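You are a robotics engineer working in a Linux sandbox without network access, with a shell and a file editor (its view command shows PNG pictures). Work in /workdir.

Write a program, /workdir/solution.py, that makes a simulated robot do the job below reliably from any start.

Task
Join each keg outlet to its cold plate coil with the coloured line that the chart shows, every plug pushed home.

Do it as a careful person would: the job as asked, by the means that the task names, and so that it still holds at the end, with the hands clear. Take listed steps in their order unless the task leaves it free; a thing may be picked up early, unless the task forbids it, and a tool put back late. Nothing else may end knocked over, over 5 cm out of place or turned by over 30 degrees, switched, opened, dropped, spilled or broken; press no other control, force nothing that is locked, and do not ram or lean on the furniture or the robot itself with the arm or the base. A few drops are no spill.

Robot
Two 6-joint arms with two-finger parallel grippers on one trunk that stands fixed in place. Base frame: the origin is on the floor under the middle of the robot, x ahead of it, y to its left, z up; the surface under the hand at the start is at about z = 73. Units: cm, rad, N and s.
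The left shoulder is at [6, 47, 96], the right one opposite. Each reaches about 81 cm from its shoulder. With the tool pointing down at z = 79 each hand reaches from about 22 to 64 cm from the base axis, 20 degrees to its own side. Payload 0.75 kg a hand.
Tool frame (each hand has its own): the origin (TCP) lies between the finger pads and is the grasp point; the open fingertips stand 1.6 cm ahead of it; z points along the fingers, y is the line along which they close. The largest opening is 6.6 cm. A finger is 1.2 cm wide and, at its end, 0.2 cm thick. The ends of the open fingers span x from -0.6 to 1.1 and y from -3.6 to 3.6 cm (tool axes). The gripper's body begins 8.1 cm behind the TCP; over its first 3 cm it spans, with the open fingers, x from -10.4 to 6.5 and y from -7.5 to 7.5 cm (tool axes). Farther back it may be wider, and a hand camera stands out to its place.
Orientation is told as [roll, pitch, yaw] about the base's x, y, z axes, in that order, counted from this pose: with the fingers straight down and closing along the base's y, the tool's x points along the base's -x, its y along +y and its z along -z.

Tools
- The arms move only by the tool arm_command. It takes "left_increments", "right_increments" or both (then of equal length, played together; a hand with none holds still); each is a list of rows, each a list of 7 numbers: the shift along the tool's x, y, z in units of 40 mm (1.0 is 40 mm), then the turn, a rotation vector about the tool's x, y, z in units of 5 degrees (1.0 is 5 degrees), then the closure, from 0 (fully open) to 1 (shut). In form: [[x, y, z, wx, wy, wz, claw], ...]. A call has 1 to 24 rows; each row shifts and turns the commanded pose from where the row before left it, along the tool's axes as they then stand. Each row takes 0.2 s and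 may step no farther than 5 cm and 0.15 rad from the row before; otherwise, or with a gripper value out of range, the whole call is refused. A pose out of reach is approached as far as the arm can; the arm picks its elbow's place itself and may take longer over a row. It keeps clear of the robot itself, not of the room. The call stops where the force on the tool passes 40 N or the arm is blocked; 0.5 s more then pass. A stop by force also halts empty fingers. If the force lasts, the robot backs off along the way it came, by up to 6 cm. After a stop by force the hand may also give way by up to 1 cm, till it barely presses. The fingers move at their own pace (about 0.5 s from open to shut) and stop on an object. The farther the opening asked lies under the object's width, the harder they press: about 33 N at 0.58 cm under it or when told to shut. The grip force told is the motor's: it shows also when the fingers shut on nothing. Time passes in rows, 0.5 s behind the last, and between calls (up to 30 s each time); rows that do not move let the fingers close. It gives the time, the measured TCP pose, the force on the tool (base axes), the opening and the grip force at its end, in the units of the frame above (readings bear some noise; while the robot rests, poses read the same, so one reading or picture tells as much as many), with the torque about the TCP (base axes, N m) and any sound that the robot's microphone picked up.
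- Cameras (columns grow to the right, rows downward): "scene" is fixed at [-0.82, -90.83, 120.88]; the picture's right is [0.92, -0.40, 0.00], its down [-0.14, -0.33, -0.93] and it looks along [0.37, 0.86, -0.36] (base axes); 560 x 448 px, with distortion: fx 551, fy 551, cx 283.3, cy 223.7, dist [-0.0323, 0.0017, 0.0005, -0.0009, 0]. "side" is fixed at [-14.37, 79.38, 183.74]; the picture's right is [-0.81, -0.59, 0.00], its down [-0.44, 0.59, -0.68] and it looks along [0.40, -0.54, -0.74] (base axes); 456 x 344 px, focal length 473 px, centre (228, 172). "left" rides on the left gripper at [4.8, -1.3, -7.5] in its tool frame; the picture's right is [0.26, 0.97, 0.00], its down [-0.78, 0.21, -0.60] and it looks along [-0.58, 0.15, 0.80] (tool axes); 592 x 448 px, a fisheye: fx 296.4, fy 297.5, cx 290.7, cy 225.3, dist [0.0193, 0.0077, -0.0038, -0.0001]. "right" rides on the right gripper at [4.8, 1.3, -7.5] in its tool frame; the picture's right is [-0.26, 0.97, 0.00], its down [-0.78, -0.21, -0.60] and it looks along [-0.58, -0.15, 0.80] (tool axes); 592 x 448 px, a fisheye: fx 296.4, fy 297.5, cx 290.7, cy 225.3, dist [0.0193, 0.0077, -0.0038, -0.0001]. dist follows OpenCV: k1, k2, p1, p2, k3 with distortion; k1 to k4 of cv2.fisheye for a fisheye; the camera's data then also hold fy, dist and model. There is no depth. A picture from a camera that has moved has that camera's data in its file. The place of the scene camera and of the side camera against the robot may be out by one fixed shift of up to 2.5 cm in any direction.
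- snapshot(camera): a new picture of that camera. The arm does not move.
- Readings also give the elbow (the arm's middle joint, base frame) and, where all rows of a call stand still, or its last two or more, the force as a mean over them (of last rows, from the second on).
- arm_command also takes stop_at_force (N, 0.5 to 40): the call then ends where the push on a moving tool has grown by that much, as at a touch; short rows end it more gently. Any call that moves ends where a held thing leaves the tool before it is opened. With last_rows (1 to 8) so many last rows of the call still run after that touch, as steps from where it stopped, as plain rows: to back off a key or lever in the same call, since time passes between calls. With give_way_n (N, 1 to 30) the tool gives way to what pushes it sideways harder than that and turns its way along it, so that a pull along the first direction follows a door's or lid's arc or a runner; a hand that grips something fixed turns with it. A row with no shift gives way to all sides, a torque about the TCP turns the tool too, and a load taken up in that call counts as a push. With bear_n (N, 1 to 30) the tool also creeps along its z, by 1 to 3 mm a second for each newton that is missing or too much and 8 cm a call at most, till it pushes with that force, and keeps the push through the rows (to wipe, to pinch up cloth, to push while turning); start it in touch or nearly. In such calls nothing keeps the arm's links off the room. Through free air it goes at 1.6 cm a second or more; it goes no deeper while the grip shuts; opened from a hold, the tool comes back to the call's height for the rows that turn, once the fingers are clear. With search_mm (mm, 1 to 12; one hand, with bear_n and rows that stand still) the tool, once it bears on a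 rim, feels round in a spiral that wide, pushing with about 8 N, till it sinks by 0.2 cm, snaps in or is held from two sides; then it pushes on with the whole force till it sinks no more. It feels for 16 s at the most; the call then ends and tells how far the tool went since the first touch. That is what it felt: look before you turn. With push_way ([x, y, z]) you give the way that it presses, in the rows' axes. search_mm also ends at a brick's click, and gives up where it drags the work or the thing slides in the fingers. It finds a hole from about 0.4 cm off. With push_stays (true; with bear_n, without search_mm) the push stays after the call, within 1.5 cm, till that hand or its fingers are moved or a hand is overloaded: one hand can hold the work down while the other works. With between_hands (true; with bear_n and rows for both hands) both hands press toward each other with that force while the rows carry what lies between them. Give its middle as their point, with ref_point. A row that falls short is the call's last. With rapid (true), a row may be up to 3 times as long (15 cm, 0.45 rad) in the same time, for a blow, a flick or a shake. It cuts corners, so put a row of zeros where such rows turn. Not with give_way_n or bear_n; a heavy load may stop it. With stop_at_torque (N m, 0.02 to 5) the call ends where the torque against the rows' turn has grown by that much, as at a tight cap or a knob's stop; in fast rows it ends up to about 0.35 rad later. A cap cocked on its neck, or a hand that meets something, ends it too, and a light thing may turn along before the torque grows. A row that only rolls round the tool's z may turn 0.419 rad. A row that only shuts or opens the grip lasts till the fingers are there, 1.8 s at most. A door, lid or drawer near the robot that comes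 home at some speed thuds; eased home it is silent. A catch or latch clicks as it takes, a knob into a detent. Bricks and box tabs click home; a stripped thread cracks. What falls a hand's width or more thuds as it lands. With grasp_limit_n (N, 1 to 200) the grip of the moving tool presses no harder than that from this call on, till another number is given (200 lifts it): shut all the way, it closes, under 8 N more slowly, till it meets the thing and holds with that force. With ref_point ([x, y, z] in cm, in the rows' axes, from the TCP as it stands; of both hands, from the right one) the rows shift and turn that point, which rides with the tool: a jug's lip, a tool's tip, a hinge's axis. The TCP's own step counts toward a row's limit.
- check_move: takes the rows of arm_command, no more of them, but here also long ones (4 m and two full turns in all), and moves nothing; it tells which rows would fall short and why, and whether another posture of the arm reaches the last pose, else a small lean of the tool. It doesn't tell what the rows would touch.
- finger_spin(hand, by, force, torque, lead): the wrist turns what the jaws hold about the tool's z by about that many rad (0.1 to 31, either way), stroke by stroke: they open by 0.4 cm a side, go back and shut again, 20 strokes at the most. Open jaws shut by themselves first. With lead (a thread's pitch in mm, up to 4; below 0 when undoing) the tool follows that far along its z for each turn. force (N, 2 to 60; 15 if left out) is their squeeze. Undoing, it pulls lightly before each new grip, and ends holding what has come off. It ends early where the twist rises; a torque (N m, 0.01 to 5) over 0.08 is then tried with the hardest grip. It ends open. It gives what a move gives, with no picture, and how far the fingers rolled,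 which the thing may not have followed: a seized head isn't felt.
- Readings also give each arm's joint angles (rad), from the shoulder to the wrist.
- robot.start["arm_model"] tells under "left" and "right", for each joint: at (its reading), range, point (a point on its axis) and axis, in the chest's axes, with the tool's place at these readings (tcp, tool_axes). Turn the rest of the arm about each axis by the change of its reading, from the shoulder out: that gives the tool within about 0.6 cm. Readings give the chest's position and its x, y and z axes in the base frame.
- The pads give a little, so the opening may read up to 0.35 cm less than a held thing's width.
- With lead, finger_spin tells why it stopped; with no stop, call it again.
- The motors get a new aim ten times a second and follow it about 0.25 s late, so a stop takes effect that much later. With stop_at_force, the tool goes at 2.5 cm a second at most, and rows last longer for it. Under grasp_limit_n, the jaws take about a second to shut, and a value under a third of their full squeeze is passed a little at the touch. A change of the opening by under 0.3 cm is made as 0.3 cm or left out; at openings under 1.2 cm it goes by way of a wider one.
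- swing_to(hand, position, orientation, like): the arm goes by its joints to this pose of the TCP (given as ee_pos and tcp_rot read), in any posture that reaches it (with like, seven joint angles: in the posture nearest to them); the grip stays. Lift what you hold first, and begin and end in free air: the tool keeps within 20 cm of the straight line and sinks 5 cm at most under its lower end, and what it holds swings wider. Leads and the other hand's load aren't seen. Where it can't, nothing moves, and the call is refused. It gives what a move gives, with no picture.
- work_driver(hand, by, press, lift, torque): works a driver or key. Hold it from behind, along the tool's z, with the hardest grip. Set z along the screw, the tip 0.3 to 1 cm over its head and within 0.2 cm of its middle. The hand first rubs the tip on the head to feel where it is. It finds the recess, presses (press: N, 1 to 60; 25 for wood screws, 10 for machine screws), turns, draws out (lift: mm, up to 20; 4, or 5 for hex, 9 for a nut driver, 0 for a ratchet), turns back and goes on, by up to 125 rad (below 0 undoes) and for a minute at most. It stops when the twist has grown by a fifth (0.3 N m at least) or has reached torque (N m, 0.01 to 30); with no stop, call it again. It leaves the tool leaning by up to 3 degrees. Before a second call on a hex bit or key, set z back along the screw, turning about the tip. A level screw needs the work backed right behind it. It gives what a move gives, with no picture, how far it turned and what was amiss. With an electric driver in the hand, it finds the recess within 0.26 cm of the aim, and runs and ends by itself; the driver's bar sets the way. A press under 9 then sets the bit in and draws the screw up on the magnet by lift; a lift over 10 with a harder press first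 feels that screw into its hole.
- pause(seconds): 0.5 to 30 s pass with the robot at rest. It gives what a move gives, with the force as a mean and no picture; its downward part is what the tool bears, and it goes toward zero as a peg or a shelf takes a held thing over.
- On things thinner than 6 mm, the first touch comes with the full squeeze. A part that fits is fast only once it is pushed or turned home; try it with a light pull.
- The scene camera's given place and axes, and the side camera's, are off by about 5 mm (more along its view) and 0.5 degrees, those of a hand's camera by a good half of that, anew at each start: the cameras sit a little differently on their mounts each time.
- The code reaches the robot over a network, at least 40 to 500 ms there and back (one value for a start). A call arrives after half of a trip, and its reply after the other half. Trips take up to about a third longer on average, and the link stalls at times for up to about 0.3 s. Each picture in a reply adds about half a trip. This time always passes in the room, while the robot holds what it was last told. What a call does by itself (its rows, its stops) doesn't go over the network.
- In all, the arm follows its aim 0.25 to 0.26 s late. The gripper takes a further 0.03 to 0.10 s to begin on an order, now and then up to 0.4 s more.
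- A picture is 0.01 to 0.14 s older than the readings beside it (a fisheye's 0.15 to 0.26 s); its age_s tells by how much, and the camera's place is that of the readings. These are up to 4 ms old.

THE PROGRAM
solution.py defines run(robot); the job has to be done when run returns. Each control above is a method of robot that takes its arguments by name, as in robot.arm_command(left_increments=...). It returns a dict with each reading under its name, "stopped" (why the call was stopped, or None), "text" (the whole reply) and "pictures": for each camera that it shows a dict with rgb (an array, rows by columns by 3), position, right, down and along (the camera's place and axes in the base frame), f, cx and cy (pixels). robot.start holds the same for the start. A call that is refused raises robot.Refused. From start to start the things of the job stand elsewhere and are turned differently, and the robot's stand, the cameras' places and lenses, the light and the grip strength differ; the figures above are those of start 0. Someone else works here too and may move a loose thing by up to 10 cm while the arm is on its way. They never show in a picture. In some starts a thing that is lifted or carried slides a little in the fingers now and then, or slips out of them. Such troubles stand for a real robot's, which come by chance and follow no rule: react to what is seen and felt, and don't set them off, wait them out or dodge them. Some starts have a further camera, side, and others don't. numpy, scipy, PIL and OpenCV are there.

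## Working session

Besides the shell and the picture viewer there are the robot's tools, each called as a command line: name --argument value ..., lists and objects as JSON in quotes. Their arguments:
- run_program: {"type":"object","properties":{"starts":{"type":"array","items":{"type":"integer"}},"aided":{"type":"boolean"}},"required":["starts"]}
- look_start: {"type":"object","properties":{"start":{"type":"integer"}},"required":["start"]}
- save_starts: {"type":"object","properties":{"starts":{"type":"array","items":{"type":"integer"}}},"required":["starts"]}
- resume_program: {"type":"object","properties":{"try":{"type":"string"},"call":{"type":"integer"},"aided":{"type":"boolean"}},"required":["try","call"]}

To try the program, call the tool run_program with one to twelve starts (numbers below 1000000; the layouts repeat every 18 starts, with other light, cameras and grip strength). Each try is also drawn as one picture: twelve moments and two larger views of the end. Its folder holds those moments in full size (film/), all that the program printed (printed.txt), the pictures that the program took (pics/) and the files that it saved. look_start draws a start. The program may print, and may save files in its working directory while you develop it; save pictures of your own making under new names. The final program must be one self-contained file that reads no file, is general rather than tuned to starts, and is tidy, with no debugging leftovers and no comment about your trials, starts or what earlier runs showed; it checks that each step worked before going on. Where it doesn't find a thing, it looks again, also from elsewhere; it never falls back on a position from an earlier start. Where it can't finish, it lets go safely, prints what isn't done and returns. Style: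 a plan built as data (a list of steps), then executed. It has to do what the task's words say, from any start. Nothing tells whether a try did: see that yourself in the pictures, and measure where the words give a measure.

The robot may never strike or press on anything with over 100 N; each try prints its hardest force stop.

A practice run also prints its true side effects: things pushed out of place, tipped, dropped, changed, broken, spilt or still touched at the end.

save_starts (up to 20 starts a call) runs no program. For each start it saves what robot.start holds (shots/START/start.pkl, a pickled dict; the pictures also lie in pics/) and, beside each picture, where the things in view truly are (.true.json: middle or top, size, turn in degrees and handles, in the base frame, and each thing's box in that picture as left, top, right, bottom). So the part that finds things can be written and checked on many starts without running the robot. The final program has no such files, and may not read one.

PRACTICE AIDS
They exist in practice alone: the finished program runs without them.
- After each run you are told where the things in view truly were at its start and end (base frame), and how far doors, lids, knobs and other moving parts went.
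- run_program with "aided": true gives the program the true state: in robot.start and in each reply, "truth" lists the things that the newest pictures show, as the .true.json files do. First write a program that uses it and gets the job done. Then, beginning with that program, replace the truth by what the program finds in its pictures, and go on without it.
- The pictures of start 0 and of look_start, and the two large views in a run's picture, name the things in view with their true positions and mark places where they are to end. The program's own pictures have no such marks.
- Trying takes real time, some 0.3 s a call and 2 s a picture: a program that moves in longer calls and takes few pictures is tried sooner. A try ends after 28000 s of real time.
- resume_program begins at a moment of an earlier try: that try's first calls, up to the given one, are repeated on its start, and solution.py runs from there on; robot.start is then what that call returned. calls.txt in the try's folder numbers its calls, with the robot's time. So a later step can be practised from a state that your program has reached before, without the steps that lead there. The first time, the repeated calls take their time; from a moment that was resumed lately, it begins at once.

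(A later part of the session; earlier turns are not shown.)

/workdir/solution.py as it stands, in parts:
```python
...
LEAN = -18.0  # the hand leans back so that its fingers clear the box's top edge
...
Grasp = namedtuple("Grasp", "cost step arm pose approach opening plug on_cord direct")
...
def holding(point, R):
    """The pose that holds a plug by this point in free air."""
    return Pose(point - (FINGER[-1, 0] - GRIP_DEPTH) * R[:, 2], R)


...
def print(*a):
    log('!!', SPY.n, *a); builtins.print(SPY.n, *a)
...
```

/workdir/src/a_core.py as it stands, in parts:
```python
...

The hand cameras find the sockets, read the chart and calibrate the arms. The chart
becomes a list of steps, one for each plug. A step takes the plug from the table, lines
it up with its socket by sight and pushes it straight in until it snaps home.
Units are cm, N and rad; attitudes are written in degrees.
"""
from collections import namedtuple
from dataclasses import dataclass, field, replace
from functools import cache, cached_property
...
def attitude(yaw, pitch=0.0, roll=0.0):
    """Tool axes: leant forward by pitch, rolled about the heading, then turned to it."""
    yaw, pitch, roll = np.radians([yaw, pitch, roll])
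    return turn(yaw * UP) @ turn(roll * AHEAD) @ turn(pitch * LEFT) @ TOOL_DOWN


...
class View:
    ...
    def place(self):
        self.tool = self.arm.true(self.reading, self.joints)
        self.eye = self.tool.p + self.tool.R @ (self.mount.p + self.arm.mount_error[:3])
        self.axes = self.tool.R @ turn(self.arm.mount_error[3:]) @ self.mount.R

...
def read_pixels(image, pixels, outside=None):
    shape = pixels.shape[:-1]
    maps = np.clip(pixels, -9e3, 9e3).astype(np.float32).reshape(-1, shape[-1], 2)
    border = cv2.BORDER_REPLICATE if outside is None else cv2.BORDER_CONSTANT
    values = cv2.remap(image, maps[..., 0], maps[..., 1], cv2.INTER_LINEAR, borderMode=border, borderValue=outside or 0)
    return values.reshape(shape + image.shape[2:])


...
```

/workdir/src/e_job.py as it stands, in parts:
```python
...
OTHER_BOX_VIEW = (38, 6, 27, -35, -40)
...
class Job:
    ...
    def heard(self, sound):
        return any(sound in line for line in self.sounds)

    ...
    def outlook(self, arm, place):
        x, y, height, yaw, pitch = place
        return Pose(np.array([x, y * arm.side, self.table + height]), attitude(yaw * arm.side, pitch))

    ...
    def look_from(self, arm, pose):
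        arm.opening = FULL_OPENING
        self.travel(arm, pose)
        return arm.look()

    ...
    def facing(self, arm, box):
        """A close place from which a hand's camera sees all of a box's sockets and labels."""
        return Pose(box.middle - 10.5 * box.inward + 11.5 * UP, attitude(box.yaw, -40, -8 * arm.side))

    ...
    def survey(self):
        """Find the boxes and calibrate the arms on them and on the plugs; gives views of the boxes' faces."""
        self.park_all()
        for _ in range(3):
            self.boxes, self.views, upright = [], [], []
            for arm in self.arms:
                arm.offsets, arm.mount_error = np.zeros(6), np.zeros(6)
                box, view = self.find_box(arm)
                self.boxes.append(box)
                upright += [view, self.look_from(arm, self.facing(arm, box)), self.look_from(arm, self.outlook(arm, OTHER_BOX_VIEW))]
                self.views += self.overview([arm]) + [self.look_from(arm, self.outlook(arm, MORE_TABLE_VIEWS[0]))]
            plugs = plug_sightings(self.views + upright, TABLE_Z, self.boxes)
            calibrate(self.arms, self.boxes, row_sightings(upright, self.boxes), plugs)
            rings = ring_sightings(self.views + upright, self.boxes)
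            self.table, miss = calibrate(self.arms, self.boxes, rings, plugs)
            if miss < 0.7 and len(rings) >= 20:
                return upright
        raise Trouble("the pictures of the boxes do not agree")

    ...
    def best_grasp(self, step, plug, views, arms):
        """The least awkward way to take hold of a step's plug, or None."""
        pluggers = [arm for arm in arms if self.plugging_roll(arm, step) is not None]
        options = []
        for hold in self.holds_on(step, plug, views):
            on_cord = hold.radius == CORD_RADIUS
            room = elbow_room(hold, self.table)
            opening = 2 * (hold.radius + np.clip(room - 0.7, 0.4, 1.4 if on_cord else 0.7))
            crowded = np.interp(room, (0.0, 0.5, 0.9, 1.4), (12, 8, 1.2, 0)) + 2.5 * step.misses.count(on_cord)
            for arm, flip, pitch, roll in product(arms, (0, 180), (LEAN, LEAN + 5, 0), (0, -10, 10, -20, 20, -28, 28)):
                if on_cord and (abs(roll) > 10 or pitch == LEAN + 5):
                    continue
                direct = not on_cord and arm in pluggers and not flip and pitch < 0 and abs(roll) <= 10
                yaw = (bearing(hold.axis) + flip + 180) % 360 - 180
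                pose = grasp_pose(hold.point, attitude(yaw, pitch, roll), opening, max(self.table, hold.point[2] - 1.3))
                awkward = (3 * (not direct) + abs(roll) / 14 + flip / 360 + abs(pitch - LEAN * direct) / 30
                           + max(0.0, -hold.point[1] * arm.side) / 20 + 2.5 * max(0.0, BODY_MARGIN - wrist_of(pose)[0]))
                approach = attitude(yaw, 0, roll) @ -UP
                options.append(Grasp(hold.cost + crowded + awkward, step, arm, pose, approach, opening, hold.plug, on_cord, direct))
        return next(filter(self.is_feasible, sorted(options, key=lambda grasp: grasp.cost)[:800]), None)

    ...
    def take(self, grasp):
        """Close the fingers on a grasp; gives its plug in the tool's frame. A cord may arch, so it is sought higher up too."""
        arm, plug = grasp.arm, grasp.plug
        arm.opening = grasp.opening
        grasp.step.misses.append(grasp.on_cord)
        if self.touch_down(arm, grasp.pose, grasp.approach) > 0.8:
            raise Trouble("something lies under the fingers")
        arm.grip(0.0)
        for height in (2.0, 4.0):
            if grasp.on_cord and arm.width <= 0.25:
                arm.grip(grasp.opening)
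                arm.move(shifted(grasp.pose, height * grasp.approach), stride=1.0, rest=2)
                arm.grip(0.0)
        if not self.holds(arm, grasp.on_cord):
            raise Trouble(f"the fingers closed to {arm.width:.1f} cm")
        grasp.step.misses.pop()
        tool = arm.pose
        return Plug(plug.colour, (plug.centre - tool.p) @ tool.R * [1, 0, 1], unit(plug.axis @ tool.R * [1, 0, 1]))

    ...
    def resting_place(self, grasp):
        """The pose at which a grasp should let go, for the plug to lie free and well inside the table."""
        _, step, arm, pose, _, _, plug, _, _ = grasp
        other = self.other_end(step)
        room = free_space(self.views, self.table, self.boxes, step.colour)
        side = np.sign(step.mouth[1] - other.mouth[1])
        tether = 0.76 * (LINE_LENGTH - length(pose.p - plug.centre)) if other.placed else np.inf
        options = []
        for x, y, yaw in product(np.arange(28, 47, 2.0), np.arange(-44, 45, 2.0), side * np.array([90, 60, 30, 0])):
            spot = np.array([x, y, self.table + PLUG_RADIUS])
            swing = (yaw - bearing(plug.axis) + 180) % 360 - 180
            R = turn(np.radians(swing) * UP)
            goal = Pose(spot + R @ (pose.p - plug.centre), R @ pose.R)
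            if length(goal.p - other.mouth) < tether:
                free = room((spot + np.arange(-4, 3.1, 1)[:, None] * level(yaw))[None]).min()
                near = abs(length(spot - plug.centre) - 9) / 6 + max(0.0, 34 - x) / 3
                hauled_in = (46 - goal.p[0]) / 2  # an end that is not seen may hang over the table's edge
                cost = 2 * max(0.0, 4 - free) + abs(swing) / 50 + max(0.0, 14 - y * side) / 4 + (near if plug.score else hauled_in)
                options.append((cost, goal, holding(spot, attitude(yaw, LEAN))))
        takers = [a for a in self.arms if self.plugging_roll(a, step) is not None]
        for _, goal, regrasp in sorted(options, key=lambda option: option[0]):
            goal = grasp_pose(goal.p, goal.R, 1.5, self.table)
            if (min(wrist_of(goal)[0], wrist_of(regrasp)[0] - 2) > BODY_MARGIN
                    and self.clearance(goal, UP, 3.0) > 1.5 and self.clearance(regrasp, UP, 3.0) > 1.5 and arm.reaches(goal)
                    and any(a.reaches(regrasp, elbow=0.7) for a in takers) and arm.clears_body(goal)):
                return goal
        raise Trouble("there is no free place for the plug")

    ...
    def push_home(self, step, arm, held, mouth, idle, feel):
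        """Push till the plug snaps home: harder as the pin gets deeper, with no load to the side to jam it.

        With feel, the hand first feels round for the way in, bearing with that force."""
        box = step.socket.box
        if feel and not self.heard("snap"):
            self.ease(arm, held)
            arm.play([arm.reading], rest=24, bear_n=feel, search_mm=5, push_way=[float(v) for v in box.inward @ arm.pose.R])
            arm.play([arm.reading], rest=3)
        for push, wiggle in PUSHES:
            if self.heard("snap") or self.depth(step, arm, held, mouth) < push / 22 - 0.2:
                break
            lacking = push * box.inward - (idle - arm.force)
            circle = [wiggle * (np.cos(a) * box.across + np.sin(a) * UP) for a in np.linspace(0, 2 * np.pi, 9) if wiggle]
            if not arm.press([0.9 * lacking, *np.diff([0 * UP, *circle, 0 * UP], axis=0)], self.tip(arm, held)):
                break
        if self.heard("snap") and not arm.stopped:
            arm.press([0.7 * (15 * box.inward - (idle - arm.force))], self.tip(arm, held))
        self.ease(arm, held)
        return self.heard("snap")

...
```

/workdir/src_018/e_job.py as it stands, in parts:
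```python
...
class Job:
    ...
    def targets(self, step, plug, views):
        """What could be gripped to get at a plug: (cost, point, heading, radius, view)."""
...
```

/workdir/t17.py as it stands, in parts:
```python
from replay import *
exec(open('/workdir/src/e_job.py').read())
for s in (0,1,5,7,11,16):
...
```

```bash
cd /workdir; cat src/b_vision.py
```

```text
# ---------------------------------------------------------------- sockets

RING_RADIUS = 1.03


@dataclass(eq=False)
class Box:
    """A row of five sockets in an upright face; yaw is the way that the plugs go in."""
    middle: np.ndarray
    yaw: float
    pitch: float

    @property
    def inward(self):
        return level(self.yaw)

    @property
    def across(self):
        return level(self.yaw + 90)

    @property
    def sockets(self):
        """From left to right."""
        return self.middle + self.pitch * np.arange(2, -3, -1)[:, None] * self.across

    def face(self, centre, half_width, half_height, step):
        """Points on the face round a centre, laid out as an upright picture."""
        right, down = (np.arange(-round(half / step), round(half / step) + 1) * step for half in (half_width, half_height))
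        return centre - right[None, :, None] * self.across - down[:, None, None] * UP

    @property
    def half_size(self):
        return np.array([8, 2 * self.pitch + 4.2, 4.7])

    def local(self, points):
        return (points - self.middle) @ np.array([self.inward, self.across, UP]).T - self.half_size * AHEAD

    def distance(self, points):
        """How far the points lie outside the housing."""
        gaps = np.abs(self.local(points)) - self.half_size
        return length(np.maximum(gaps, 0)) + np.minimum(gaps.max(-1), 0)

    def hides(self, eye, points):
        """Whether the housing lies between the eye and the points."""
        start, way = self.local(eye), self.local(points) - self.local(eye) + 1e-9
        shares = np.array([(sign * self.half_size - start) / way for sign in (-1, 1)])
        return np.maximum(shares.min(0).max(-1), 0) < np.minimum(shares.max(0).min(-1), 1)


def ring_pattern(radius):
    """A socket's look (a dark hole, a bright rim, a dark ring) and each pixel's distance in radii."""
    steps = np.arange(-int(1.3 * radius), int(1.3 * radius) + 1) / radius
    off = np.hypot(*np.meshgrid(steps, steps))
    return blur(((off > 0.42) & (off < 0.63)) | (off > 1), 0.09 * radius), off


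def find_rings(view, face, radii, least, surround=2.0):
    """Places on a grid of face points that look like sockets, with their scores."""
    picture, step = view.sample(view.brightness, face), length(face[0, 1] - face[0, 0])
    score = np.zeros_like(picture)
    for radius in radii:
        pattern, off = ring_pattern(radius / step)
        match = cv2.matchTemplate(picture, pattern, cv2.TM_CCOEFF_NORMED, mask=(off < surround).astype(np.float32))
        rim = len(pattern) // 2
        inner = score[rim:-rim, rim:-rim]
        np.maximum(inner, np.where(np.abs(match) <= 1, match, 0), out=inner)
    rings = []
    for i, j in peaks(score, 15, least)[:30]:
        place = face[i, j].copy()
        for low, high in (((i - 1, j), (i + 1, j)), ((i, j - 1), (i, j + 1))):
            bend = 2 * score[i, j] - score[low] - score[high]
            place += (face[high] - face[i, j]) * (score[high] - score[low]) / (2 * bend + 1e-9)
        rings.append((place, float(score[i, j])))
    return [ring for ring in rings if view.shows(ring[0], -0.3)]


def find_mouth(view, box, expected):
    """The mouth of an empty socket from close by, where a finger may cover some of its ring; or None."""
    rings = find_rings(view, box.face(expected, 2.4, 2.4, 0.04), [RING_RADIUS], 0.58, 1.13)
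    return rings[0][0] if rings else None


def find_rows(view, box):
    """Every row of five evenly spaced sockets near a box's plane, each from left to right."""
    rings = find_rings(view, box.face(box.middle, 32, 9, 0.1), RING_RADIUS * np.arange(0.7, 1.45, 0.1), 0.6)
    places, scores = np.array([r[0] for r in rings]), np.array([r[1] for r in rings])
    rows = []
    for first, last in product(places, repeat=2):
        span = (first - last) @ box.across
        if 14 < span < 28 and abs(first[2] - last[2]) < 0.25 * span:
            gaps = length(np.linspace(first, last, 5)[:, None] - places)
            if gaps.min(1).max() < 0.035 * span and scores[gaps.argmin(1)].mean() > 0.72:
                rows.append(places[gaps.argmin(1)])
    return rows


# ---------------------------------------------------------------- plugs

COLOURS = ("green", "orange", "black", "yellow", "blue")
PLUG_RADIUS, CORD_RADIUS = 0.8, 0.3
# Collar, body and pin: where each begins along the plug and its radius there, then its end likewise.
PLUG_PARTS = np.array([[-2.7, 0.40, -1.9, 0.48], [-1.9, 0.785, 1.1, 0.785], [1.1, 0.29, 2.7, 0.29]])
BODY_BEVEL = 0.035
PLUG_TIP = PLUG_PARTS[2, 2]
PIN_LENGTH = PLUG_TIP - PLUG_PARTS[2, 0]


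@dataclass(eq=False)
class Plug:
    colour: str
    centre: np.ndarray
    axis: np.ndarray
    score: float = 0.0
    view: View = field(default=None, repr=False)

    def at(self, along):
        return self.centre + along * self.axis


def plug_likeness(view, masks, colour, centres, axes):
    """How well plugs of this colour, so placed, would explain the picture (0 to 1)."""
    sideways = unit(np.cross(axes, view.eye - centres))
    facing = np.cross(sideways, axes)

    def cover(name, alongs, acrosses, height=0.0, outside=0.0):
        along, across = (v.reshape(-1, 1) for v in np.meshgrid(alongs, acrosses))
        points = (centres + height * facing)[:, None] + along * axes[:, None] + across * sideways[:, None]
        return view.sample(masks[name], points, outside).mean(1)

    def shown_or_hidden(name, *where):
        hidden = sum(cover(other, *where, outside=0.25) for other in COLOURS if other != colour)
        return np.minimum(cover(name, *where) + 0.55 * hidden, 1)

    body = np.minimum(1.1 * cover(colour, (-1.4, -0.9, -0.4, 0.1, 0.7), (-0.5, 0, 0.5), 0.3), 1)
    flanks = 1 - cover(colour, (-1.4, -0.4, 0.6), (-1.2, 1.2))
    front = 1 - cover(colour, (2.3, 2.9), (-0.6, 0.6)) / 2 - cover(colour, (3.3, 3.8), (0,)) / 2
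    collar = shown_or_hidden("grey", (-2.4, -2.2), (-0.15, 0.15), 0.4)
    cord = shown_or_hidden(colour, (-3.2, -3.6), (-0.1, 0.1), 0.2)
    return body * flanks * front * (0.4 + 0.6 * collar) * (0.5 + 0.5 * cord)


def plug_outline(eye, centre, axis):
    """Points on the edges that a plug shows to the eye, and the edges' directions."""
    height = (eye - centre) @ axis
    toward = eye - centre - height * axis
    far, toward = length(toward), unit(toward)
    edges = []
    for part, (start, start_r, end, end_r) in enumerate(PLUG_PARTS):
        slope = (end_r - start_r) / (end - start)
        flank = np.arccos(np.clip((start_r + slope * (height - start)) / far, -1, 1))
        for share, sign in product(np.linspace(0, 1, (6, 14, 7)[part])[1:-1], (-1, 1)):
            edges.append((start + share * (end - start), start_r + share * (end_r - start_r), sign * flank, False))
        for along, radius, outward in ((start, start_r, -1), (end, end_r, 1)):
            on_body = part != 1 and PLUG_PARTS[1, 0] <= along <= PLUG_PARTS[1, 2]
            near_side = on_body or (height - along) * outward < 0
            if part == 1:
                along, radius = along - outward * BODY_BEVEL, radius - BODY_BEVEL
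            for share in np.linspace(-0.75, 0.75, (5, 11, 5)[part]):
                edges.append((along, radius, share * flank if near_side else np.pi + share * (np.pi - flank), True))
    along, radius, angle, is_rim = np.array(edges).T[..., None]
    radial = np.cos(angle) * toward + np.sin(angle) * np.cross(axis, toward)
    points = centre + along * axis + radius * radial
    sight = points[:, None] + unit(eye - points)[:, None] * np.arange(0.1, 3.5, 0.1)[:, None] - centre
    depth = sight @ axis
    off = length(sight - depth[..., None] * axis)
    hidden = np.zeros(len(points), bool)
    for start, start_r, end, end_r in [*PLUG_PARTS, (PLUG_PARTS[0, 0] - 1.5, CORD_RADIUS, PLUG_PARTS[0, 0], CORD_RADIUS)]:
        hidden |= ((depth > start) & (depth < end) & (off < np.interp(depth, (start, end), (start_r, end_r)) - 0.06)).any(1)
    return points[~hidden], np.where(is_rim > 0, np.cross(axis, radial), axis)[~hidden]


def nearest_edges(view, pixels, normals, reach):
    """For each pixel the strongest edge along its normal: how far off it lies and its weight."""
    steps = np.arange(-reach - 1, reach + 1.01, 0.25)
    profile = read_pixels(view.contrast, pixels[:, None] + normals[:, None] * steps[:, None])
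    slope, steps = length(profile[:, 4:] - profile[:, :-4]), steps[2:-2]
    crest = np.pad((slope[:, 1:-1] >= slope[:, 2:]) & (slope[:, 1:-1] >= slope[:, :-2]), ((0, 0), (1, 1)))
    best = np.argmax(slope * crest * np.exp(-0.6 * (steps / reach) ** 2), 1)[:, None]
    strength = np.take_along_axis(slope * crest, best, 1)
    top = np.clip(slope - 0.7 * strength, 0, None) * (np.abs(steps - steps[best]) < 1.3)
    return top @ steps / (top.sum(1) + 1e-9), np.clip(strength[:, 0] / 12, 0, 1)


def fit_plug(view, plug, doubt, reaches=(3, 2, 2)):
    """Fit a plug to the edges in the picture; doubt(centre, axis) weighs what is known besides.

    Returns the fitted plug and the share of its outline that lies on an edge."""
    centre, axis = plug.centre, plug.axis
    for reach in reaches:
        points, directions = plug_outline(view.eye, centre, axis)
        seen = view.shows(points, -0.08)
        if seen.sum() < 12:
            return plug, 0.0
        points, directions = points[seen], directions[seen]
        pixels = view.project(points)
        normals = unit(view.project(points + 0.02 * directions) - pixels) @ [[0, 1], [-1, 0]]
        offsets, weights = nearest_edges(view, pixels, normals, reach)
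        sideways = unit(np.cross(axis, UP))
        pivots = np.array([sideways, np.cross(sideways, axis)])

        def misses(x):
            R = turn(x[3:] @ pivots)
            moved = view.project(centre + x[:3] + (points - centre) @ R.T)
            errors = (((moved - pixels) * normals).sum(1) - offsets) * weights
            return np.r_[soften(errors, max(0.5, reach / 4)), doubt(centre + x[:3], R @ axis)]

        fit = least_squares(misses, np.zeros(5), max_nfev=12)
        centre, axis = centre + fit.x[:3], turn(fit.x[3:] @ pivots) @ axis
    agreement = np.mean((np.abs(fit.fun[:len(points)]) < 0.57) & (weights > 0.5))
    return Plug(plug.colour, centre, axis, plug.score, view), float(agreement)


def fit_lying(view, plug, table):
    """Fit a plug that lies flat on the table or, held up by its cord, rests on its nose."""
    far = length(plug.centre - view.eye)

    def doubt(centre, axis):
        lowest = min(centre[2] + along * axis[2] - radius for along, radius in PLUG_PARTS.reshape(-1, 2))
        return far ** 2 / 100 * np.array([lowest - table, 2.5 * axis[2]])

    guesses = [(plug, (3, 2, 2))]
    if far < 26:
        raised = Plug(plug.colour, plug.centre + 0.4 * unit(view.eye - plug.centre), unit(plug.axis - 0.25 * UP), plug.score)
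        guesses += [(plug, (7, 4, 2, 2)), (raised, (7, 4, 2, 2))]
    return max((fit_plug(view, guess, doubt, reaches) for guess, reaches in guesses), key=lambda fit: fit[1])


def confirm(view, guess, table):
    """A guess fitted to the picture and scored by its likeness and its outline; None if it is no plug."""
    if not view.shows(np.array([guess.at(-2.1), guess.at(1.1)]), 0.0).all():
        return None
    plug, agreement = fit_lying(view, guess, table)
    score = float(np.sqrt(guess.score * agreement))
    plausible = score > 0.5 and abs(plug.centre[2] - table - PLUG_RADIUS) < 3 and abs(plug.axis[2]) < 0.7
    return replace(plug, score=score, view=view) if plausible else None


def find_again(view, plug, table):
    """A plug that is known from another picture, by its body alone; or None."""
    found = confirm(view, plug, table)
    if found is None:
        return None
    body = found.at(np.arange(-1.5, 0.9, 0.2)[:, None]) + 0.5 * unit(view.eye - found.centre)
    return found if view.sample(view.masks[plug.colour], body[None], 0).mean() > 0.4 else None


def in_sight(view, points, boxes):
    """Whether the picture shows these points, near enough and not behind a box."""
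    hidden = np.any([box.hides(view.eye, points) for box in boxes], 0)
    return view.shows(points) & (length(points - view.eye) < 58) & ~hidden


def table_masks(view, boxes):
    """The view's colour masks without the boxes, whose shaded faces would pass for black."""
    height, width = view.rgb.shape[:2]
    ends = view.eye + 100 * view.ray(np.moveaxis(np.mgrid[0.5:width:2, 0.5:height:2], 0, -1).swapaxes(0, 1))
    covered = np.any([box.hides(view.eye, ends) for box in boxes], 0)
    return dict(view.masks, black=view.masks["black"] * cv2.resize((~covered).astype(np.float32), (width, height)))


def find_plugs(view, table, boxes, colours=COLOURS):
    """The plugs that the picture shows lying on the table, best first."""
    height = table + PLUG_RADIUS
    spots = grid(np.arange(12, 70, 0.2), np.arange(-64, 64, 0.2), height)
    seen = cv2.resize(in_sight(view, spots[::3, ::3], boxes).astype(np.uint8), spots.shape[1::-1])
    pixels, masks = view.project(spots), table_masks(view, boxes)
    yaw, along, across = (v.reshape(-1, 1) for v in
                          np.meshgrid(np.radians(np.arange(0, 360, 9)), np.arange(-0.6, 1.3, 0.3), (-0.3, 0, 0.3)))
    axes = np.cos(yaw) * AHEAD + np.sin(yaw) * LEFT
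    plugs = []
    for colour in colours:
        plan = read_pixels(masks[colour], pixels, 0)
        blobs = (blur(plan, 3.5) - 0.6 * blur(plan, 10)) * seen * (blur(plan, 12) < 0.55)
        for i, j in peaks(blobs, 11, 0.3)[:20]:
            centres = spots[i, j] + along * axes + across * np.cross(axes, UP)
            scores = plug_likeness(view, masks, colour, centres, axes)
            turned_round = axes @ axes[scores.argmax()] < -0.8
            guesses = [Plug(colour, centres[k], axes[k], float(scores[k]), view)
                       for k in (scores.argmax(), (scores * turned_round).argmax()) if scores[k] > max(0.3, 0.6 * scores.max())]
            plugs += filter(None, (confirm(view, guess, table) for guess in guesses))
    found = []
    for plug in sorted(plugs, key=lambda p: -p.score):
        if not any(same(plug, p, 2.5) for p in found):
            found.append(plug)
    return found


def edge_support(view, plug, shifts, turns, width=2.0, front=PLUG_TIP + 0.1):
    """How well the plug's outline, as far as front, lies on edges after each shift and turn (0 to 1)."""
    points, directions = plug_outline(view.eye, plug.centre, plug.axis)
    seen = view.shows(points, -0.08) & ((points - plug.centre) @ plug.axis < front)
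    points = plug.centre + shifts[:, None] + (points[seen] - plug.centre) @ turns.transpose(0, 2, 1)
    pixels = view.project(points)
    normals = unit(view.project(points + 0.02 * directions[seen] @ turns.transpose(0, 2, 1)) - pixels) @ [[0, 1], [-1, 0]]
    slope = length(np.subtract(*(read_pixels(view.contrast, pixels + way * normals) for way in (width, -width))))
    weights = 1 + (np.abs(directions[seen] @ plug.axis) < 0.5)
    return np.tanh(slope / 25) @ weights / max(weights.sum(), 20)


def find_held(view, plug):
    """A plug between the fingers, where it may have slid or tipped; with the fit's agreement."""
    across = view.tool.R[:, 1]
    upward = np.cross(plug.axis, across)
    slips = np.array(list(product(np.arange(-1.3, 1.31, 0.1), np.arange(-0.75, 0.76, 0.15), np.arange(-0.48, 0.49, 0.08))))
    shifts = slips[:, :2] @ [plug.axis, upward]
    turns = Rotation.from_rotvec(slips[:, 2:] * across).as_matrix()
    support = edge_support(view, plug, shifts, turns) - 0.03 * length(slips / [1.0, 0.5, 0.3])

    def doubt(centre, axis):
        return [4 * (centre - view.tool.p) @ across, 40 * axis @ across, *(0.5 * (centre - plug.centre)), *(2 * (axis - plug.axis))]

    guesses = [plug] + [Plug(plug.colour, plug.centre + shifts[k], turns[k] @ plug.axis) for k in np.argsort(-support)[:3]]
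    return max((fit_plug(view, guess, doubt, (5, 3, 2)) for guess in guesses), key=lambda fit: fit[1])


def find_seated(view, colour, box, expected):
    """How far a plug of this colour stands short of home, or None if none is seen there.

    It is measured from the arc of the socket's ring that shows above the plug."""
    arc = np.radians(np.arange(-100, 101, 8))[:, None]
    radial = np.cos(arc) * UP + np.sin(arc) * box.across
    mouths = box.face(expected, 1.9, 1.5, 0.03).reshape(-1, 1, 3)
    outside, inside = (view.sample(view.brightness, mouths + (RING_RADIUS + way) * radial) for way in (0.09, -0.09))
    rims = np.tanh((outside - inside) / 0.6).mean(1)
    mouth = mouths[rims.argmax(), 0]
    home = Plug(colour, mouth - PLUG_PARTS[1, 2] * box.inward, box.inward)
    gaps, yaws = np.array(list(product(np.arange(-0.3, PIN_LENGTH, 0.04), np.arange(-0.15, 0.16, 0.015)))).T
    turns = Rotation.from_rotvec(yaws[:, None] * UP).as_matrix()
    centres = mouth - (PLUG_PARTS[1, 2] + gaps[:, None]) * (turns @ box.inward)
    support = edge_support(view, home, centres - home.centre, turns, 1.2, front=0.8)
    best = support.argmax()
    body = centres[best] + np.arange(-1.4, 0.8, 0.2)[:, None] * box.inward + 0.5 * unit(view.eye - mouth)
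    colour_share = view.sample(view.masks[colour], body[None], 0).mean()
    return float(gaps[best]) if rims.max() > 0.6 and support[best] > 0.55 and colour_share > 0.3 else None


def same(a, b, within):
    return a.colour == b.colour and length(a.centre - b.centre) < within


# ---------------------------------------------------------------- calibration

OFFSET_SPREAD = np.radians([1.0, 0.7, 0.7, 3.0, 1.5, 3.0])
MOUNT_SPREAD = np.r_[[0.25] * 3, np.radians([0.3] * 3)]
TABLE_SPREAD = 0.3


def calibrate(arms, boxes, rings, plugs):
    """Adjust the joint offsets, the cameras' mounts and the boxes till all pictures agree.

    rings lists sightings as (view, box, socket number, pixel); plugs holds for each plug
    its sightings as (view, pixel). Returns the table's height and the typical miss in pixels."""
    views = {sight[0] for sight in rings} | {view for sights in plugs for view, _ in sights}
    unknown = 12 * len(arms) + 1

    def misses(x):
        for arm, own in zip(arms, x[1:unknown].reshape(-1, 2, 6)):
            arm.offsets, arm.mount_error = own[0] * OFFSET_SPREAD, own[1] * MOUNT_SPREAD
        for box, own in zip(boxes, x[unknown:].reshape(-1, 5)):
            box.middle, box.yaw, box.pitch = own[:3].copy(), own[3], own[4]
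        for view in views:
            view.place()
        errors = [view.project(box.sockets[number]) - pixel for view, box, number, pixel in rings]
        for sights in plugs:
            places = np.array([view.onto(pixel, (TABLE_Z + x[0] * TABLE_SPREAD + PLUG_RADIUS) * UP, UP)
                               for view, pixel in sights])
            middle = np.average(places, 0, [length(view.eye - places[0]) ** -2 for view, _ in sights])
            errors += [0.6 * (view.project(middle) - pixel) for view, pixel in sights]
        return np.concatenate(errors)

    x = np.concatenate([[0], *(np.r_[arm.offsets / OFFSET_SPREAD, arm.mount_error / MOUNT_SPREAD] for arm in arms),
                        *(np.r_[box.middle, box.yaw, box.pitch] for box in boxes)])
    for tolerance in (20.0, 2.0):
        x = least_squares(lambda x: np.r_[soften(misses(x) / 0.35, tolerance), x[:unknown]], x, max_nfev=8).x
    return TABLE_Z + x[0] * TABLE_SPREAD, float(np.percentile(np.abs(misses(x)), 75))


def plug_sightings(views, table, boxes):
    """The clear sightings of each plug that several pictures show."""
    groups = []
    for plug in (p for view in views for p in find_plugs(view, table, boxes) if p.score > 0.68):
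        group = next((g for g in groups if same(g[0], plug, 9)), None)
        groups.append([plug]) if group is None else group.append(plug)
    return [[(p.view, p.view.project(p.centre)) for p in group] for group in groups if len(group) > 1]


def row_sightings(views, boxes):
    """The rings of each whole row that shows near a box."""
    return [(view, box, number, view.project(place)) for view, box in product(views, boxes)
            for row in find_rows(view, box) if length(row[2] - box.middle) < 10 for number, place in enumerate(row)]


def ring_sightings(views, boxes):
    """The rings that show where the boxes' sockets are expected."""
    sights = []
    for view, box in product(views, boxes):
        for place, _ in find_rings(view, box.face(box.middle, 2 * box.pitch + 3, 3, 0.07), [RING_RADIUS], 0.78):
            number = length(box.sockets - place).argmin()
            if length(box.sockets[number] - place) < 1.5:
                sights.append((view, box, number, view.project(place)))
    return sights
```

```bash
cd /workdir; cat src/c_chart.py src/d_grasp.py; cat dev.py
```

```text
# ---------------------------------------------------------------- chart

PRINTED = {"green": (0.25, 0.65, 0.3), "orange": (0.98, 0.55, 0.2), "black": (0.22, 0.22, 0.24),
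           "yellow": (0.98, 0.85, 0.25), "blue": (0.22, 0.42, 0.8)}
COLUMNS = {"keg outlet": (-1.0, -0.02), "coil": (1.02, 1.6)}  # where they begin and end, in lengths of a bar
Socket = namedtuple("Socket", "box number")


def chart_picture(view, box, table):
    """What stands behind a box, as an upright picture in which bare paper is 1 and the rest less."""
    slope = np.cos(0.35) * UP + np.sin(0.35) * box.inward
    centre = box.middle + 20 * box.inward + (table + 14 - box.middle[2]) * UP
    right, down = np.arange(-60, 60, 0.1), np.arange(-22, 26, 0.1)
    points = centre - right[None, :, None] * box.across - down[:, None, None] * slope
    seen = cv2.resize(view.shows(points[::4, ::4]).astype(np.uint8), points.shape[1::-1])
    picture = view.sample(view.rgb.astype(np.float32), points) * seen[..., None]
    paper = cv2.morphologyEx(blur(picture, 1), cv2.MORPH_CLOSE, np.ones((41, 21)))
    on_paper = paper.min(2) > 0.62 * np.percentile(paper.min(2), 98)
    return np.where(on_paper[..., None], np.minimum(picture / (paper + 1), 1), np.nan)


def find_bars(picture):
    """The chart's five coloured bars from top to bottom, as (left end, right end, colour), or None."""
    ink = (picture.min(2) < 0.62).astype(np.uint8)
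    count, labels = cv2.connectedComponents(cv2.morphologyEx(ink, cv2.MORPH_OPEN, np.ones((2, 15))))
    bars = []
    for label in range(1, count):
        ys, xs = np.nonzero(labels == label)
        if 60 < np.ptp(xs) < 300 and len(xs) < 24 * np.ptp(xs):
            line = np.polyfit(xs, ys, 1)
            bars.append((*(np.array([x, np.polyval(line, x)]) for x in (xs.min(), xs.max())), np.median(picture[ys, xs], 0)))
    for left, right, _ in bars:
        span = right[0] - left[0]
        column = sorted((b for b in bars if max(abs(b[0][0] - left[0]), abs(b[1][0] - right[0])) < 0.25 * span),
                        key=lambda b: b[0][1])
        gaps = np.diff([b[0][1] for b in column])
        if len(column) == len(COLOURS) and gaps.max() < 1.35 * gaps.min():
            return column
    return None


def cut_entry(picture, bars, row, start, end):
    """The text in a row, between two multiples of its bar's length; None unless it shows whole."""
    ends = np.array([bar[:2] for bar in bars])
    perspective, _ = cv2.findHomography(np.array([(x, y) for y in range(len(bars)) for x in (0.0, 1.0)]), ends.reshape(-1, 2))
    along = np.linspace(start, end, int((end - start) * length(ends[:, 1] - ends[:, 0]).mean()))
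    heights = row + np.linspace(-0.65, 0.65, int(1.3 * length(np.diff(ends, axis=0)).mean()))
    cell = read_pixels(picture.mean(2).astype(np.float32), cv2.perspectiveTransform(np.dstack(np.meshgrid(along, heights)), perspective))
    count, labels, stats, _ = cv2.connectedComponentsWithStats((~(cell > 0.62)).astype(np.uint8))
    rim = set(labels[[0, -1]].ravel()) | set(labels[:, [0, -1]].ravel()) | set(labels[np.isnan(cell)])
    marks = [k for k in range(1, count) if k not in rim and stats[k, cv2.CC_STAT_HEIGHT] > 0.2 * len(cell)]
    if not marks:
        return None
    ys, xs = np.nonzero(np.isin(labels, marks))
    return np.nan_to_num(cell[ys.min():ys.max() + 1, xs.min():xs.max() + 1], nan=1.0)


def read_chart(view, box, table):
    """The pictures of the chart's entries that show whole, by their line's colour and their column."""
    picture = chart_picture(view, box, table)
    bars = find_bars(picture)
    if bars is None:
        return {}
    _, colours = linear_sum_assignment([[length(bar[2] - PRINTED[c]) for c in COLOURS] for bar in bars])
    entries = {(COLOURS[k], column): cut_entry(picture, bars, row, *span)
               for (row, k), (column, span) in product(enumerate(colours), COLUMNS.items())}
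    return {key: entry for key, entry in entries.items() if entry is not None}


def label_likeness(entries, views, box):
    """How much each of the chart's entries looks like the label above each socket."""
    step, table = 0.07, np.zeros((5, 5))
    for number, socket in enumerate(box.sockets):
        face = box.face(socket + 2.7 * UP, 0.62 * box.pitch, 1.9, step)
        labels = [view.sample(view.brightness, face) for view in views
                  if view.shows(face[::6, ::6], 0.0).mean() > 0.9 and unit(socket - view.eye) @ box.inward > 0.6]
        labels = [label - blur(label, 14) for label in labels]
        for (k, entry), label in product(enumerate(entries), labels):
            scores = [0.0]
            for height, squeeze in product(np.geomspace(0.8, 2.6, 13) / step, np.arange(0.7, 1.35, 0.1)):
                size = round(height * squeeze * entry.shape[1] / entry.shape[0]), round(height)
                pattern = np.pad(cv2.resize(entry, size, interpolation=cv2.INTER_AREA), 4, constant_values=1)
                if all(np.less(pattern.shape, label.shape)):
                    scores.append(cv2.matchTemplate(label, pattern, cv2.TM_CCOEFF_NORMED).max())
            table[k, number] += max(scores) / len(labels)
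    return table


def assign(likeness):
    """The best socket for each entry, the mean likeness, and the lead over the next best way."""
    entries, numbers = linear_sum_assignment(likeness, maximize=True)
    own = likeness[entries, numbers]
    swapped = likeness[:, numbers] + likeness[:, numbers].T - own - own[:, None]
    return numbers, own.mean(), -swapped[~np.eye(5, dtype=bool)].max()


def wiring(entries, views, boxes):
    """The socket for each of the chart's entries, by the labels; None if they don't match clearly."""
    ways = []
    for order in (boxes, boxes[::-1]):
        matches = [assign(label_likeness([entries[colour, column] for colour in COLOURS], views, box))
                   for column, box in zip(COLUMNS, order)]
        ways.append((min(m[1] for m in matches), min(m[2] for m in matches), order, matches))
    likeness, lead, order, matches = max(ways, key=lambda way: way[0])
    if likeness < 0.6 or lead < 0.08:
        return None
    return {(colour, column): Socket(box, int(number)) for column, box, match in zip(COLUMNS, order, matches)
            for colour, number in zip(COLOURS, match[0])}


# ---------------------------------------------------------------- grasps

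LEAN = -18.0  # the hand leans back so that its fingers clear the box's top edge
GRIP_AT = -0.55  # the pads' middle, along the plug
GRIP_DEPTH = 0.7  # from the plug's axis to the fingertips
HOVER = 7.0
LINE_LENGTH = 61.0

# A place on a line to take hold of, with the line's heading and radius there, and the plug that it is for.
Hold = namedtuple("Hold", "cost point axis radius plug")
# A direct grasp suits the socket; any other serves only to lay the plug down in a better place.
Grasp = namedtuple("Grasp", "cost step arm pose approach opening plug on_cord direct")


def hand_points(opening):
    """Points on the fingers, the gripper's body and the camera, in the tool's frame."""
    points = []
    for z in np.arange(FINGER[-1, 0], FINGER[0, 0], -0.6):
        front, back, *sides = finger_section(z)
        points += product(np.linspace(front, back, 4), np.outer((-1, 1), opening / 2 + np.array(sides)).ravel(), [z])
    points += product((-3.5, 0, 3), np.linspace(-7.5, 7.5, 7), (-8.1, -11, -14))
    points += product((-10.4, -7, 4.5, 6.5), (-3, 0, 3), (-7.5, -11))
    return np.array(points)


def grasp_pose(point, R, opening, table):
    """The pose with the pads round a point, the fingertips as deep as the table lets them go."""
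    corners = np.array(list(product((-0.6, 0.6), np.array([-1, 1]) * (opening / 2 + 0.2), [FINGER[-1, 0]])))
    return Pose(point - R[:, 2] * (point[2] + (corners @ R.T)[:, 2].min() - table) / R[2, 2], R)


def holding(point, R):
    """The pose that holds a plug by this point in free air."""
    return Pose(point - (FINGER[-1, 0] - GRIP_DEPTH) * R[:, 2], R)


def lean_for(held):
    """The hand's pitch at which a plug, given in the tool's frame, lies level."""
    return float(np.degrees(np.arctan2(-held.axis[2], -held.axis[0])))


def is_level(held):
    """Whether the pin can be brought level into a socket before the fingers meet the box."""
    return -52 < lean_for(held) < -3


def is_firm(held):
    """Whether the pads reach far enough round the plug that its cord won't swing it."""
    return is_level(held) and held.at(GRIP_AT)[2] < FINGER[-1, 0] - 0.27


def other_lines(view, colour, spots, valid=True):
    """Which spots of a fine grid show a line of another colour; thin fringes of colour don't count."""
    taken = valid & (sum(view.sample(view.masks[other], spots, 0) for other in COLOURS if other != colour) > 0.55)
    return cv2.morphologyEx(taken.astype(np.uint8), cv2.MORPH_OPEN, np.ones((3, 3))) > 0


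def is_covered(plug):
    """Whether another line lies along the top of a plug."""
    sideways = unit(np.cross(plug.axis, plug.view.eye - plug.centre))
    spots = plug.at(np.arange(-1.8, 1.01, 0.1)[:, None, None]) + np.arange(-0.7, 0.71, 0.1)[:, None] * sideways
    return other_lines(plug.view, plug.colour, spots).mean() > 0.25


def elbow_room(hold, table):
    """How much free table there is for the fingers to either side of a hold."""
    _, point, axis, radius, plug = hold
    across = np.arange(-2.8, 2.81, 0.1)
    spots = point + np.arange(-1.2, 1.21, 0.1)[:, None, None] * axis + across[:, None] * unit(np.cross(axis, UP))
    spots[..., 2] = table + 0.45
    beside = np.abs((spots - point) @ unit(np.cross(axis, point - plug.view.eye))) > radius + 0.05
    taken = other_lines(plug.view, plug.colour, spots, beside & plug.view.shows(spots))
    return float(np.min(np.abs(across[taken.any(0)]), initial=2.8)) - radius


def cord_spots(view, colour, table, boxes):
    """Points along the middle of a cord as it lies on the table, each with its direction."""
    spots = grid(np.arange(18, 60, 0.15), np.arange(-56, 56, 0.15), table + CORD_RADIUS)
    plan = view.sample(table_masks(view, boxes)[colour], spots, 0)
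    ridge = blur(plan, 1.5) - 2 * blur(plan, 9)
    found = []
    for i, j in peaks(ridge, 3, 0.15):
        if any(length(spots[i, j] - point) < 1.5 for point, _ in found) or min(i, j) < 10:
            continue
        cells = np.argwhere(plan[i - 10:i + 11, j - 10:j + 11] > 0.5)
        if len(cells) > 40:
            spread, ways = np.linalg.eigh(np.cov(cells.T))
            middle = spots[i, j] + 0.15 * np.r_[(cells.mean(0) - 10) @ ways[:, 0] * ways[:, 0], 0]
            if spread[0] < 4 and spread[1] > 25:
                found.append((middle, np.r_[ways[:, 1], 0]))
    return [spot for spot in found if in_sight(view, spot[0], boxes)]


def free_space(views, table, boxes, colour):
    """A map of the table: a function that tells how far points lie from the other lines."""
    corner, step = np.array([18.0, -54.0]), 0.12
    spots = grid(corner[0] + step * np.arange(340), corner[1] + step * np.arange(900), table + CORD_RADIUS)
    seen, taken = np.zeros(spots.shape[:2], bool), np.zeros(spots.shape[:2], bool)
    for view in views:
        shown = cv2.resize(in_sight(view, spots[::5, ::5], boxes).astype(np.uint8), spots.shape[1::-1]) > 0
        seen |= shown
        taken |= other_lines(view, colour, spots, shown)
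    room = step * cv2.distanceTransform((~taken).astype(np.uint8), cv2.DIST_L2, 3) * np.where(seen, 1, 0.3)
    return lambda points: read_pixels(room.astype(np.float32), ((points[..., :2] - corner) / step)[..., ::-1], 0)




# ======== development harness
import pickle, time, traceback, builtins
np.set_printoptions(precision=2, suppress=True, linewidth=200)
_run = run
class Spy:
    def __init__(s, robot):
        s.robot = robot; s.start = robot.start; s.Refused = robot.Refused; s.n = 0; s.last = robot.start; s.views = []; s.truth = {}; s.ctx = []
    def arm_command(s, **k):
        r = s.robot.arm_command(**k); s.n += 1; s.last = r
        for h in SIDE:
            if h + '_increments' in k: s.line(r, h)
        return r
    def line(s, r, h):
        ex = [l[:150] for l in r['text'].split('\n') if not l.startswith(('left_', 'right_', 'chest', 'time_s', 'left joints', 'right joints', 'stops so far'))]
        near = [(t['name'].split()[0], t['centre'], t['tilt']) for t in r.get('truth', []) if 'plug' in t['name'] and length(np.array(t['centre']) - r[h + '_ee_pos']) < 3.5]
        log('   ', s.n, r['time_s'], s.ctx[-1:], h[0], r[h + '_ee_pos'], 'F', np.array(r.get(h + '_mean force', r[h + '_contact_force'])).round(1), 'w', r[h + '_grip_width'], near, ex or '')
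    def check_move(s, **k):
        r = s.robot.check_move(**k); s.n += 1; log('   ', s.n, 'check', r['text'][:110]); return r
    def snapshot(s, camera):
        r = s.robot.snapshot(camera=camera); s.n += 1; s.snap = r; return r
def log(*a):
    with open('log.txt', 'a') as f: builtins.print(*a, file=f)
def print(*a):
    log('!!', SPY.n, *a); builtins.print(SPY.n, *a)
def brief(x):
    if isinstance(x, Step): return f'<{x.colour} {"L" if x.mouth[1] > 0 else "R"}{x.socket.number}>'
    if isinstance(x, Arm): return x.hand
    if isinstance(x, Plug): return f'{x.colour}{x.centre} ax{x.axis} {x.score:.2f}'
    if isinstance(x, Grasp): return f'G(cost {x.cost:.1f} {brief(x.step)} {x.arm.hand} {x.pose.p} z{x.pose.R[:, 2]} open {x.opening:.1f} cord {x.on_cord} direct {x.direct} {brief(x.plug)})'
    if isinstance(x, Pose): return f'P{x.p}'
    if isinstance(x, (tuple, list)): return '(' + ', '.join(brief(v) for v in x) + ')'
    if isinstance(x, float): return f'{x:.2f}'
    if isinstance(x, View): return f'view{x.n}'
    return str(x)[:80]
def traced(owner, name):
    f = owner[name] if isinstance(owner, dict) else getattr(owner, name)
    def g(*a, **k):
        SPY.ctx.append(name)
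        try: r = f(*a, **k)
        finally: SPY.ctx.pop()
        log('>', SPY.n, name, brief([v for v in a if isinstance(v, (Step, View))]), '->', brief(r)); return r
    if isinstance(owner, dict): owner[name] = g
    else: setattr(owner, name, g)
for _n in ('choose', 'aim_grasp', 'take', 'lift', 'carry', 'plug_in', 'touch_down', 'lay_down', 'sight', 'line_up', 'enter', 'push_home', 'put_down', 'let_go', 'ease', 'resting_place', 'loose_plugs', 'near_find', 'inspect', 'reseat', 'check_seat'):
    if hasattr(Job, _n): traced(Job, _n)
for _n in ('find_held', 'calibrate', 'find_seated', 'assign'): traced(globals(), _n)
_depth = Job.depth
def depth(job, step, arm, held, mouth):
    way = job.tip(arm, held) - mouth; b = step.socket.box
    if SPY.ctx[-1:] != ['enter']: log('>', SPY.n, 'depth', np.array([way @ b.inward, way @ b.across, way[2]]))
    return _depth(job, step, arm, held, mouth)
Job.depth = depth
_look = Arm.look
def look(arm):
    v = _look(arm); v.n = SPY.n
    SPY.views.append(dict(n=SPY.n, h=arm.hand, ctx=list(SPY.ctx), reading=tuple(arm.reading), angles=arm.angles, width=arm.width, offsets=arm.offsets, mount_error=arm.mount_error,
        pic={k: (cv2.imencode('.png', x, [cv2.IMWRITE_PNG_COMPRESSION, 1])[1] if k == 'rgb' else x) for k, x in SPY.snap['pictures'][arm.hand].items()}, truth=SPY.snap.get('truth')))
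    return v
Arm.look = look
_init = Job.__init__
def init(job, robot):
    _init(job, robot); SPY.job = job
Job.__init__ = init
def run(robot):
    global SPY
    SPY = Spy(robot); t0 = time.process_time()
    try: _run(SPY)
    except Exception: builtins.print(traceback.format_exc()[-900:]); log(traceback.format_exc())
    finally:
        j = SPY.job
        log('boxes', [(b.middle, b.yaw, b.pitch) for b in j.boxes], j.table, [np.degrees(a.offsets) for a in j.arms], [a.mount_error for a in j.arms])
        builtins.print('done', sum(s.done for s in j.plan), 'tries', [s.tries for s in j.plan], 'cpu', round(time.process_time() - t0))
        pickle.dump(dict(start={k: v for k, v in robot.start.items() if k != 'pictures'}, views=SPY.views, boxes=[(b.middle, b.yaw, b.pitch) for b in j.boxes], table=j.table), open('views.pkl', 'wb'))
```

```bash
cd /workdir; cat t26.py; python t26.py '023_18' | head -40; ls runs | tail -15; cat lg.py
```

```text
import pickle,sys,glob,numpy as np
# history of seated plugs' x
for run in sorted(glob.glob('/workdir/runs/'+sys.argv[1])):
    H={}
    for L in pickle.load(open(run+'/views.pkl','rb'))['views']:
        for t in L['truth'] or []:
            c=t['centre']
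            if t['name'].endswith('line plug') and c[0]>51.5 and abs(c[2]-77.5)<0.25:
                h=H.setdefault((t['name'][:3],round(c[1]*2)/2),[])
                if not h or h[-1][1]!=c[0]: h.append((L['n'],c[0]))
    print(run[-7:],{k:v for k,v in H.items() if any(x!=52.4 for _,x in v)})
021_start35
022_start33
022_start34
023_start18
023_start21
023_start22
023_start23
023_start24
023_start26
023_start35
023_start37
023_start38
023_start43
023_start45
023_start46
import sys,re
run,a,b=sys.argv[1],int(sys.argv[2]),int(sys.argv[3]); only=sys.argv[4] if len(sys.argv)>4 else None
for l in open(f'/workdir/runs/{run}/log.txt'):
    m=re.match(r'\s*(?:>|!!)?\s*(\d+)',l)
    if m and a<=int(m.group(1))<=b and (not only or re.search(only,l)) and "['choose']" not in l:
        l=re.sub(r'\s+',' ',l).replace("['","").replace("']","").replace("'","").replace(', ',',').replace('[ ','[').replace(' ]',']')
        print(l.strip()[:210])
```

```bash
cd /workdir; python t26.py '023_*'; grep -n "blocked" runs/023_start18/log.txt | cut -c1-330 | head; 
```

```text
start18 {('blu', -0.5): [(256, 51.9), (271, 52.3)]}
start21 {}
start22 {}
start23 {}
start24 {}
start26 {('bla', -24.5): [(84, 52.4), (143, 52.3)]}
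start35 {}
start37 {('bla', -24.5): [(154, 52.3)]}
start38 {('yel', -0.5): [(472, 51.9), (491, 52.4)]}
start43 {}
start45 {}
start46 {('yel', 4.5): [(405, 52.1), (421, 52.4)]}
338:    247 475.9 ['push_home'] l [50.88, -0.24, 77.88] F [-21.9   3.5  -1.2] w 1.42 [('blue', [52.0, -0.6, 77.5], 90)] ['stopped in row 6 (left hand): the arm was blocked; the commanded pose is now the measured one']
367:    266 506.8 ['push_home'] l [51.21, -0.33, 77.5] F [-0.6  1.6  0.8] w 1.42 [('blue', [52.3, -0.4, 77.6], 88)] ['heard: snap', 'stopped in row 7 (left hand): the arm was blocked; the commanded pose is now the measured one']
```

```bash
cd /workdir; cp -r src src_023
python - <<'E'
import re
p='/workdir/src/e_job.py'; s=open(p).read()
s=s.replace('''        if self.heard("snap") and not arm.stopped:
''','''        if self.heard("snap"):
''')
s=s.replace('''                upright += [view, self.look_from(arm, self.facing(arm, box)), self.look_from(arm, self.outlook(arm, OTHER_BOX_VIEW))]
''','''                poses = self.facing(arm, box), self.outlook(arm, OTHER_BOX_VIEW)
                upright += [view] + [self.look_from(arm, pose) for pose in poses]
''')
s=s.replace('''                options.append(Grasp(hold.cost + crowded + awkward, step, arm, pose, approach, opening, hold.plug, on_cord, direct))
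''','''                cost = hold.cost + crowded + awkward
                options.append(Grasp(cost, step, arm, pose, approach, opening, hold.plug, on_cord, direct))
''')
s=s.replace('''        """Close the fingers on a grasp; gives its plug in the tool's frame. A cord may arch, so it is sought higher up too."""
''','''        """Close the fingers on a grasp; gives its plug in the tool's frame.

        A cord may arch, so it is sought higher up too."""
''')
s=s.replace('''                cost = 2 * max(0.0, 4 - free) + abs(swing) / 50 + max(0.0, 14 - y * side) / 4 + (near if plug.score else hauled_in)
                options.append((cost, goal, holding(spot, attitude(yaw, LEAN))))
''','''                cost = 2 * max(0.0, 4 - free) + abs(swing) / 50 + max(0.0, 14 - y * side) / 4
                options.append((cost + (near if plug.score else hauled_in), goal, holding(spot, attitude(yaw, LEAN))))
''')
open(p,'w').write(s)
p='/workdir/src/a_core.py'; s=open(p).read()
s=s.replace('''The hand cameras find the sockets, read the chart and calibrate the arms. The chart
becomes a list of steps, one for each plug. A step takes the plug from the table, lines
it up with its socket by sight and pushes it straight in until it snaps home.
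Units are cm, N and rad; attitudes are written in degrees.
''','''The hand cameras find the sockets, read the chart and calibrate the arms. The chart
becomes a list of steps, one for each plug, which is then worked through line by line:
each hand takes one end from the table, lines it up with its socket by sight and pushes
it straight in until it snaps home. A plug that lies badly is first laid in a better
place. Every seat is measured in a close picture, after the push and again at the end.
Units are cm, N and rad; attitudes are written in degrees.
''')
open(p,'w').write(s)
p='/workdir/src/b_vision.py'; s=open(p).read()
s=s.replace('''        return [4 * (centre - view.tool.p) @ across, 40 * axis @ across, *(0.5 * (centre - plug.centre)), *(2 * (axis - plug.axis))]
''','''        return np.r_[4 * (centre - view.tool.p) @ across, 40 * axis @ across,
                     0.5 * (centre - plug.centre), 2 * (axis - plug.axis)]
''')
open(p,'w').write(s)
p='/workdir/src/c_chart.py'; s=open(p).read()
s=s.replace('''    cell = read_pixels(picture.mean(2).astype(np.float32), cv2.perspectiveTransform(np.dstack(np.meshgrid(along, heights)), perspective))
''','''    pixels = cv2.perspectiveTransform(np.dstack(np.meshgrid(along, heights)), perspective)
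    cell = read_pixels(picture.mean(2).astype(np.float32), pixels)
''')
open(p,'w').write(s)
E
./build.sh final; python -m pyflakes solution.py 2>&1 | head; awk 'length>124{print FILENAME":"FNR": "length}' solution.py | wc -l; awk 'length>124{print FNR": "$0}' solution.py; grep -n -B3 -A1 '^# -----' solution.py | head -70
python - <<'E'
import ast,re
s=open('/workdir/solution.py').read()
t=ast.parse(s)
names=set()
for n in ast.walk(t):
    if isinstance(n,(ast.FunctionDef,ast.ClassDef)): names.add(n.name)
for n in t.body:
    if isinstance(n,ast.Assign):
        for x in ast.walk(n.targets[0]):
            if isinstance(x,ast.Name): names.add(x.id)
    if isinstance(n,(ast.Import,ast.ImportFrom)):
        for a in n.names: names.add(a.asname or a.name)
print([n for n in names if len(re.findall(r'\b'+n+r'\b',s))<2])
E
```

```text
1700 solution.py
python3.13: No module named pyflakes
4
613:         raised = Plug(plug.colour, plug.centre + 0.4 * unit(view.eye - plug.centre), unit(plug.axis - 0.25 * UP), plug.score)
669:                        for k in (scores.argmax(), (scores * turned_round).argmax()) if scores[k] > max(0.3, 0.6 * scores.max())]
825:             bars.append((*(np.array([x, np.polyval(line, x)]) for x in (xs.min(), xs.max())), np.median(picture[ys, xs], 0)))
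839:     perspective, _ = cv2.findHomography(np.array([(x, y) for y in range(len(bars)) for x in (0.0, 1.0)]), ends.reshape(-1, 2))
34-    """A step did not work; the text says why."""
35-
36-
37:# ---------------------------------------------------------------- geometry
38-
--
94-            for t in np.linspace(0, 1, count + 1)]
95-
96-
97:# ---------------------------------------------------------------- arms
98-
--
265-    return play(paths, **options)
266-
267-
268:# ---------------------------------------------------------------- pictures
269-
--
388-    return found[np.argsort(-score[tuple(found.T)])]
389-
390-
391:# ---------------------------------------------------------------- sockets
392-
--
484-    return rows
485-
486-
487:# ---------------------------------------------------------------- plugs
488-
--
729-    return a.colour == b.colour and length(a.centre - b.centre) < within
730-
731-
732:# ---------------------------------------------------------------- calibration
733-
--
792-    return sights
793-
794-
795:# ---------------------------------------------------------------- chart
796-
--
903-            for colour, number in zip(COLOURS, match[0])}
904-
905-
906:# ---------------------------------------------------------------- grasps
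907-
--
1009-    return lambda points: read_pixels(room.astype(np.float32), ((points[..., :2] - corner) / step)[..., ::-1], 0)
1010-
1011-
1012:# ---------------------------------------------------------------- the job
1013-
['run']
```

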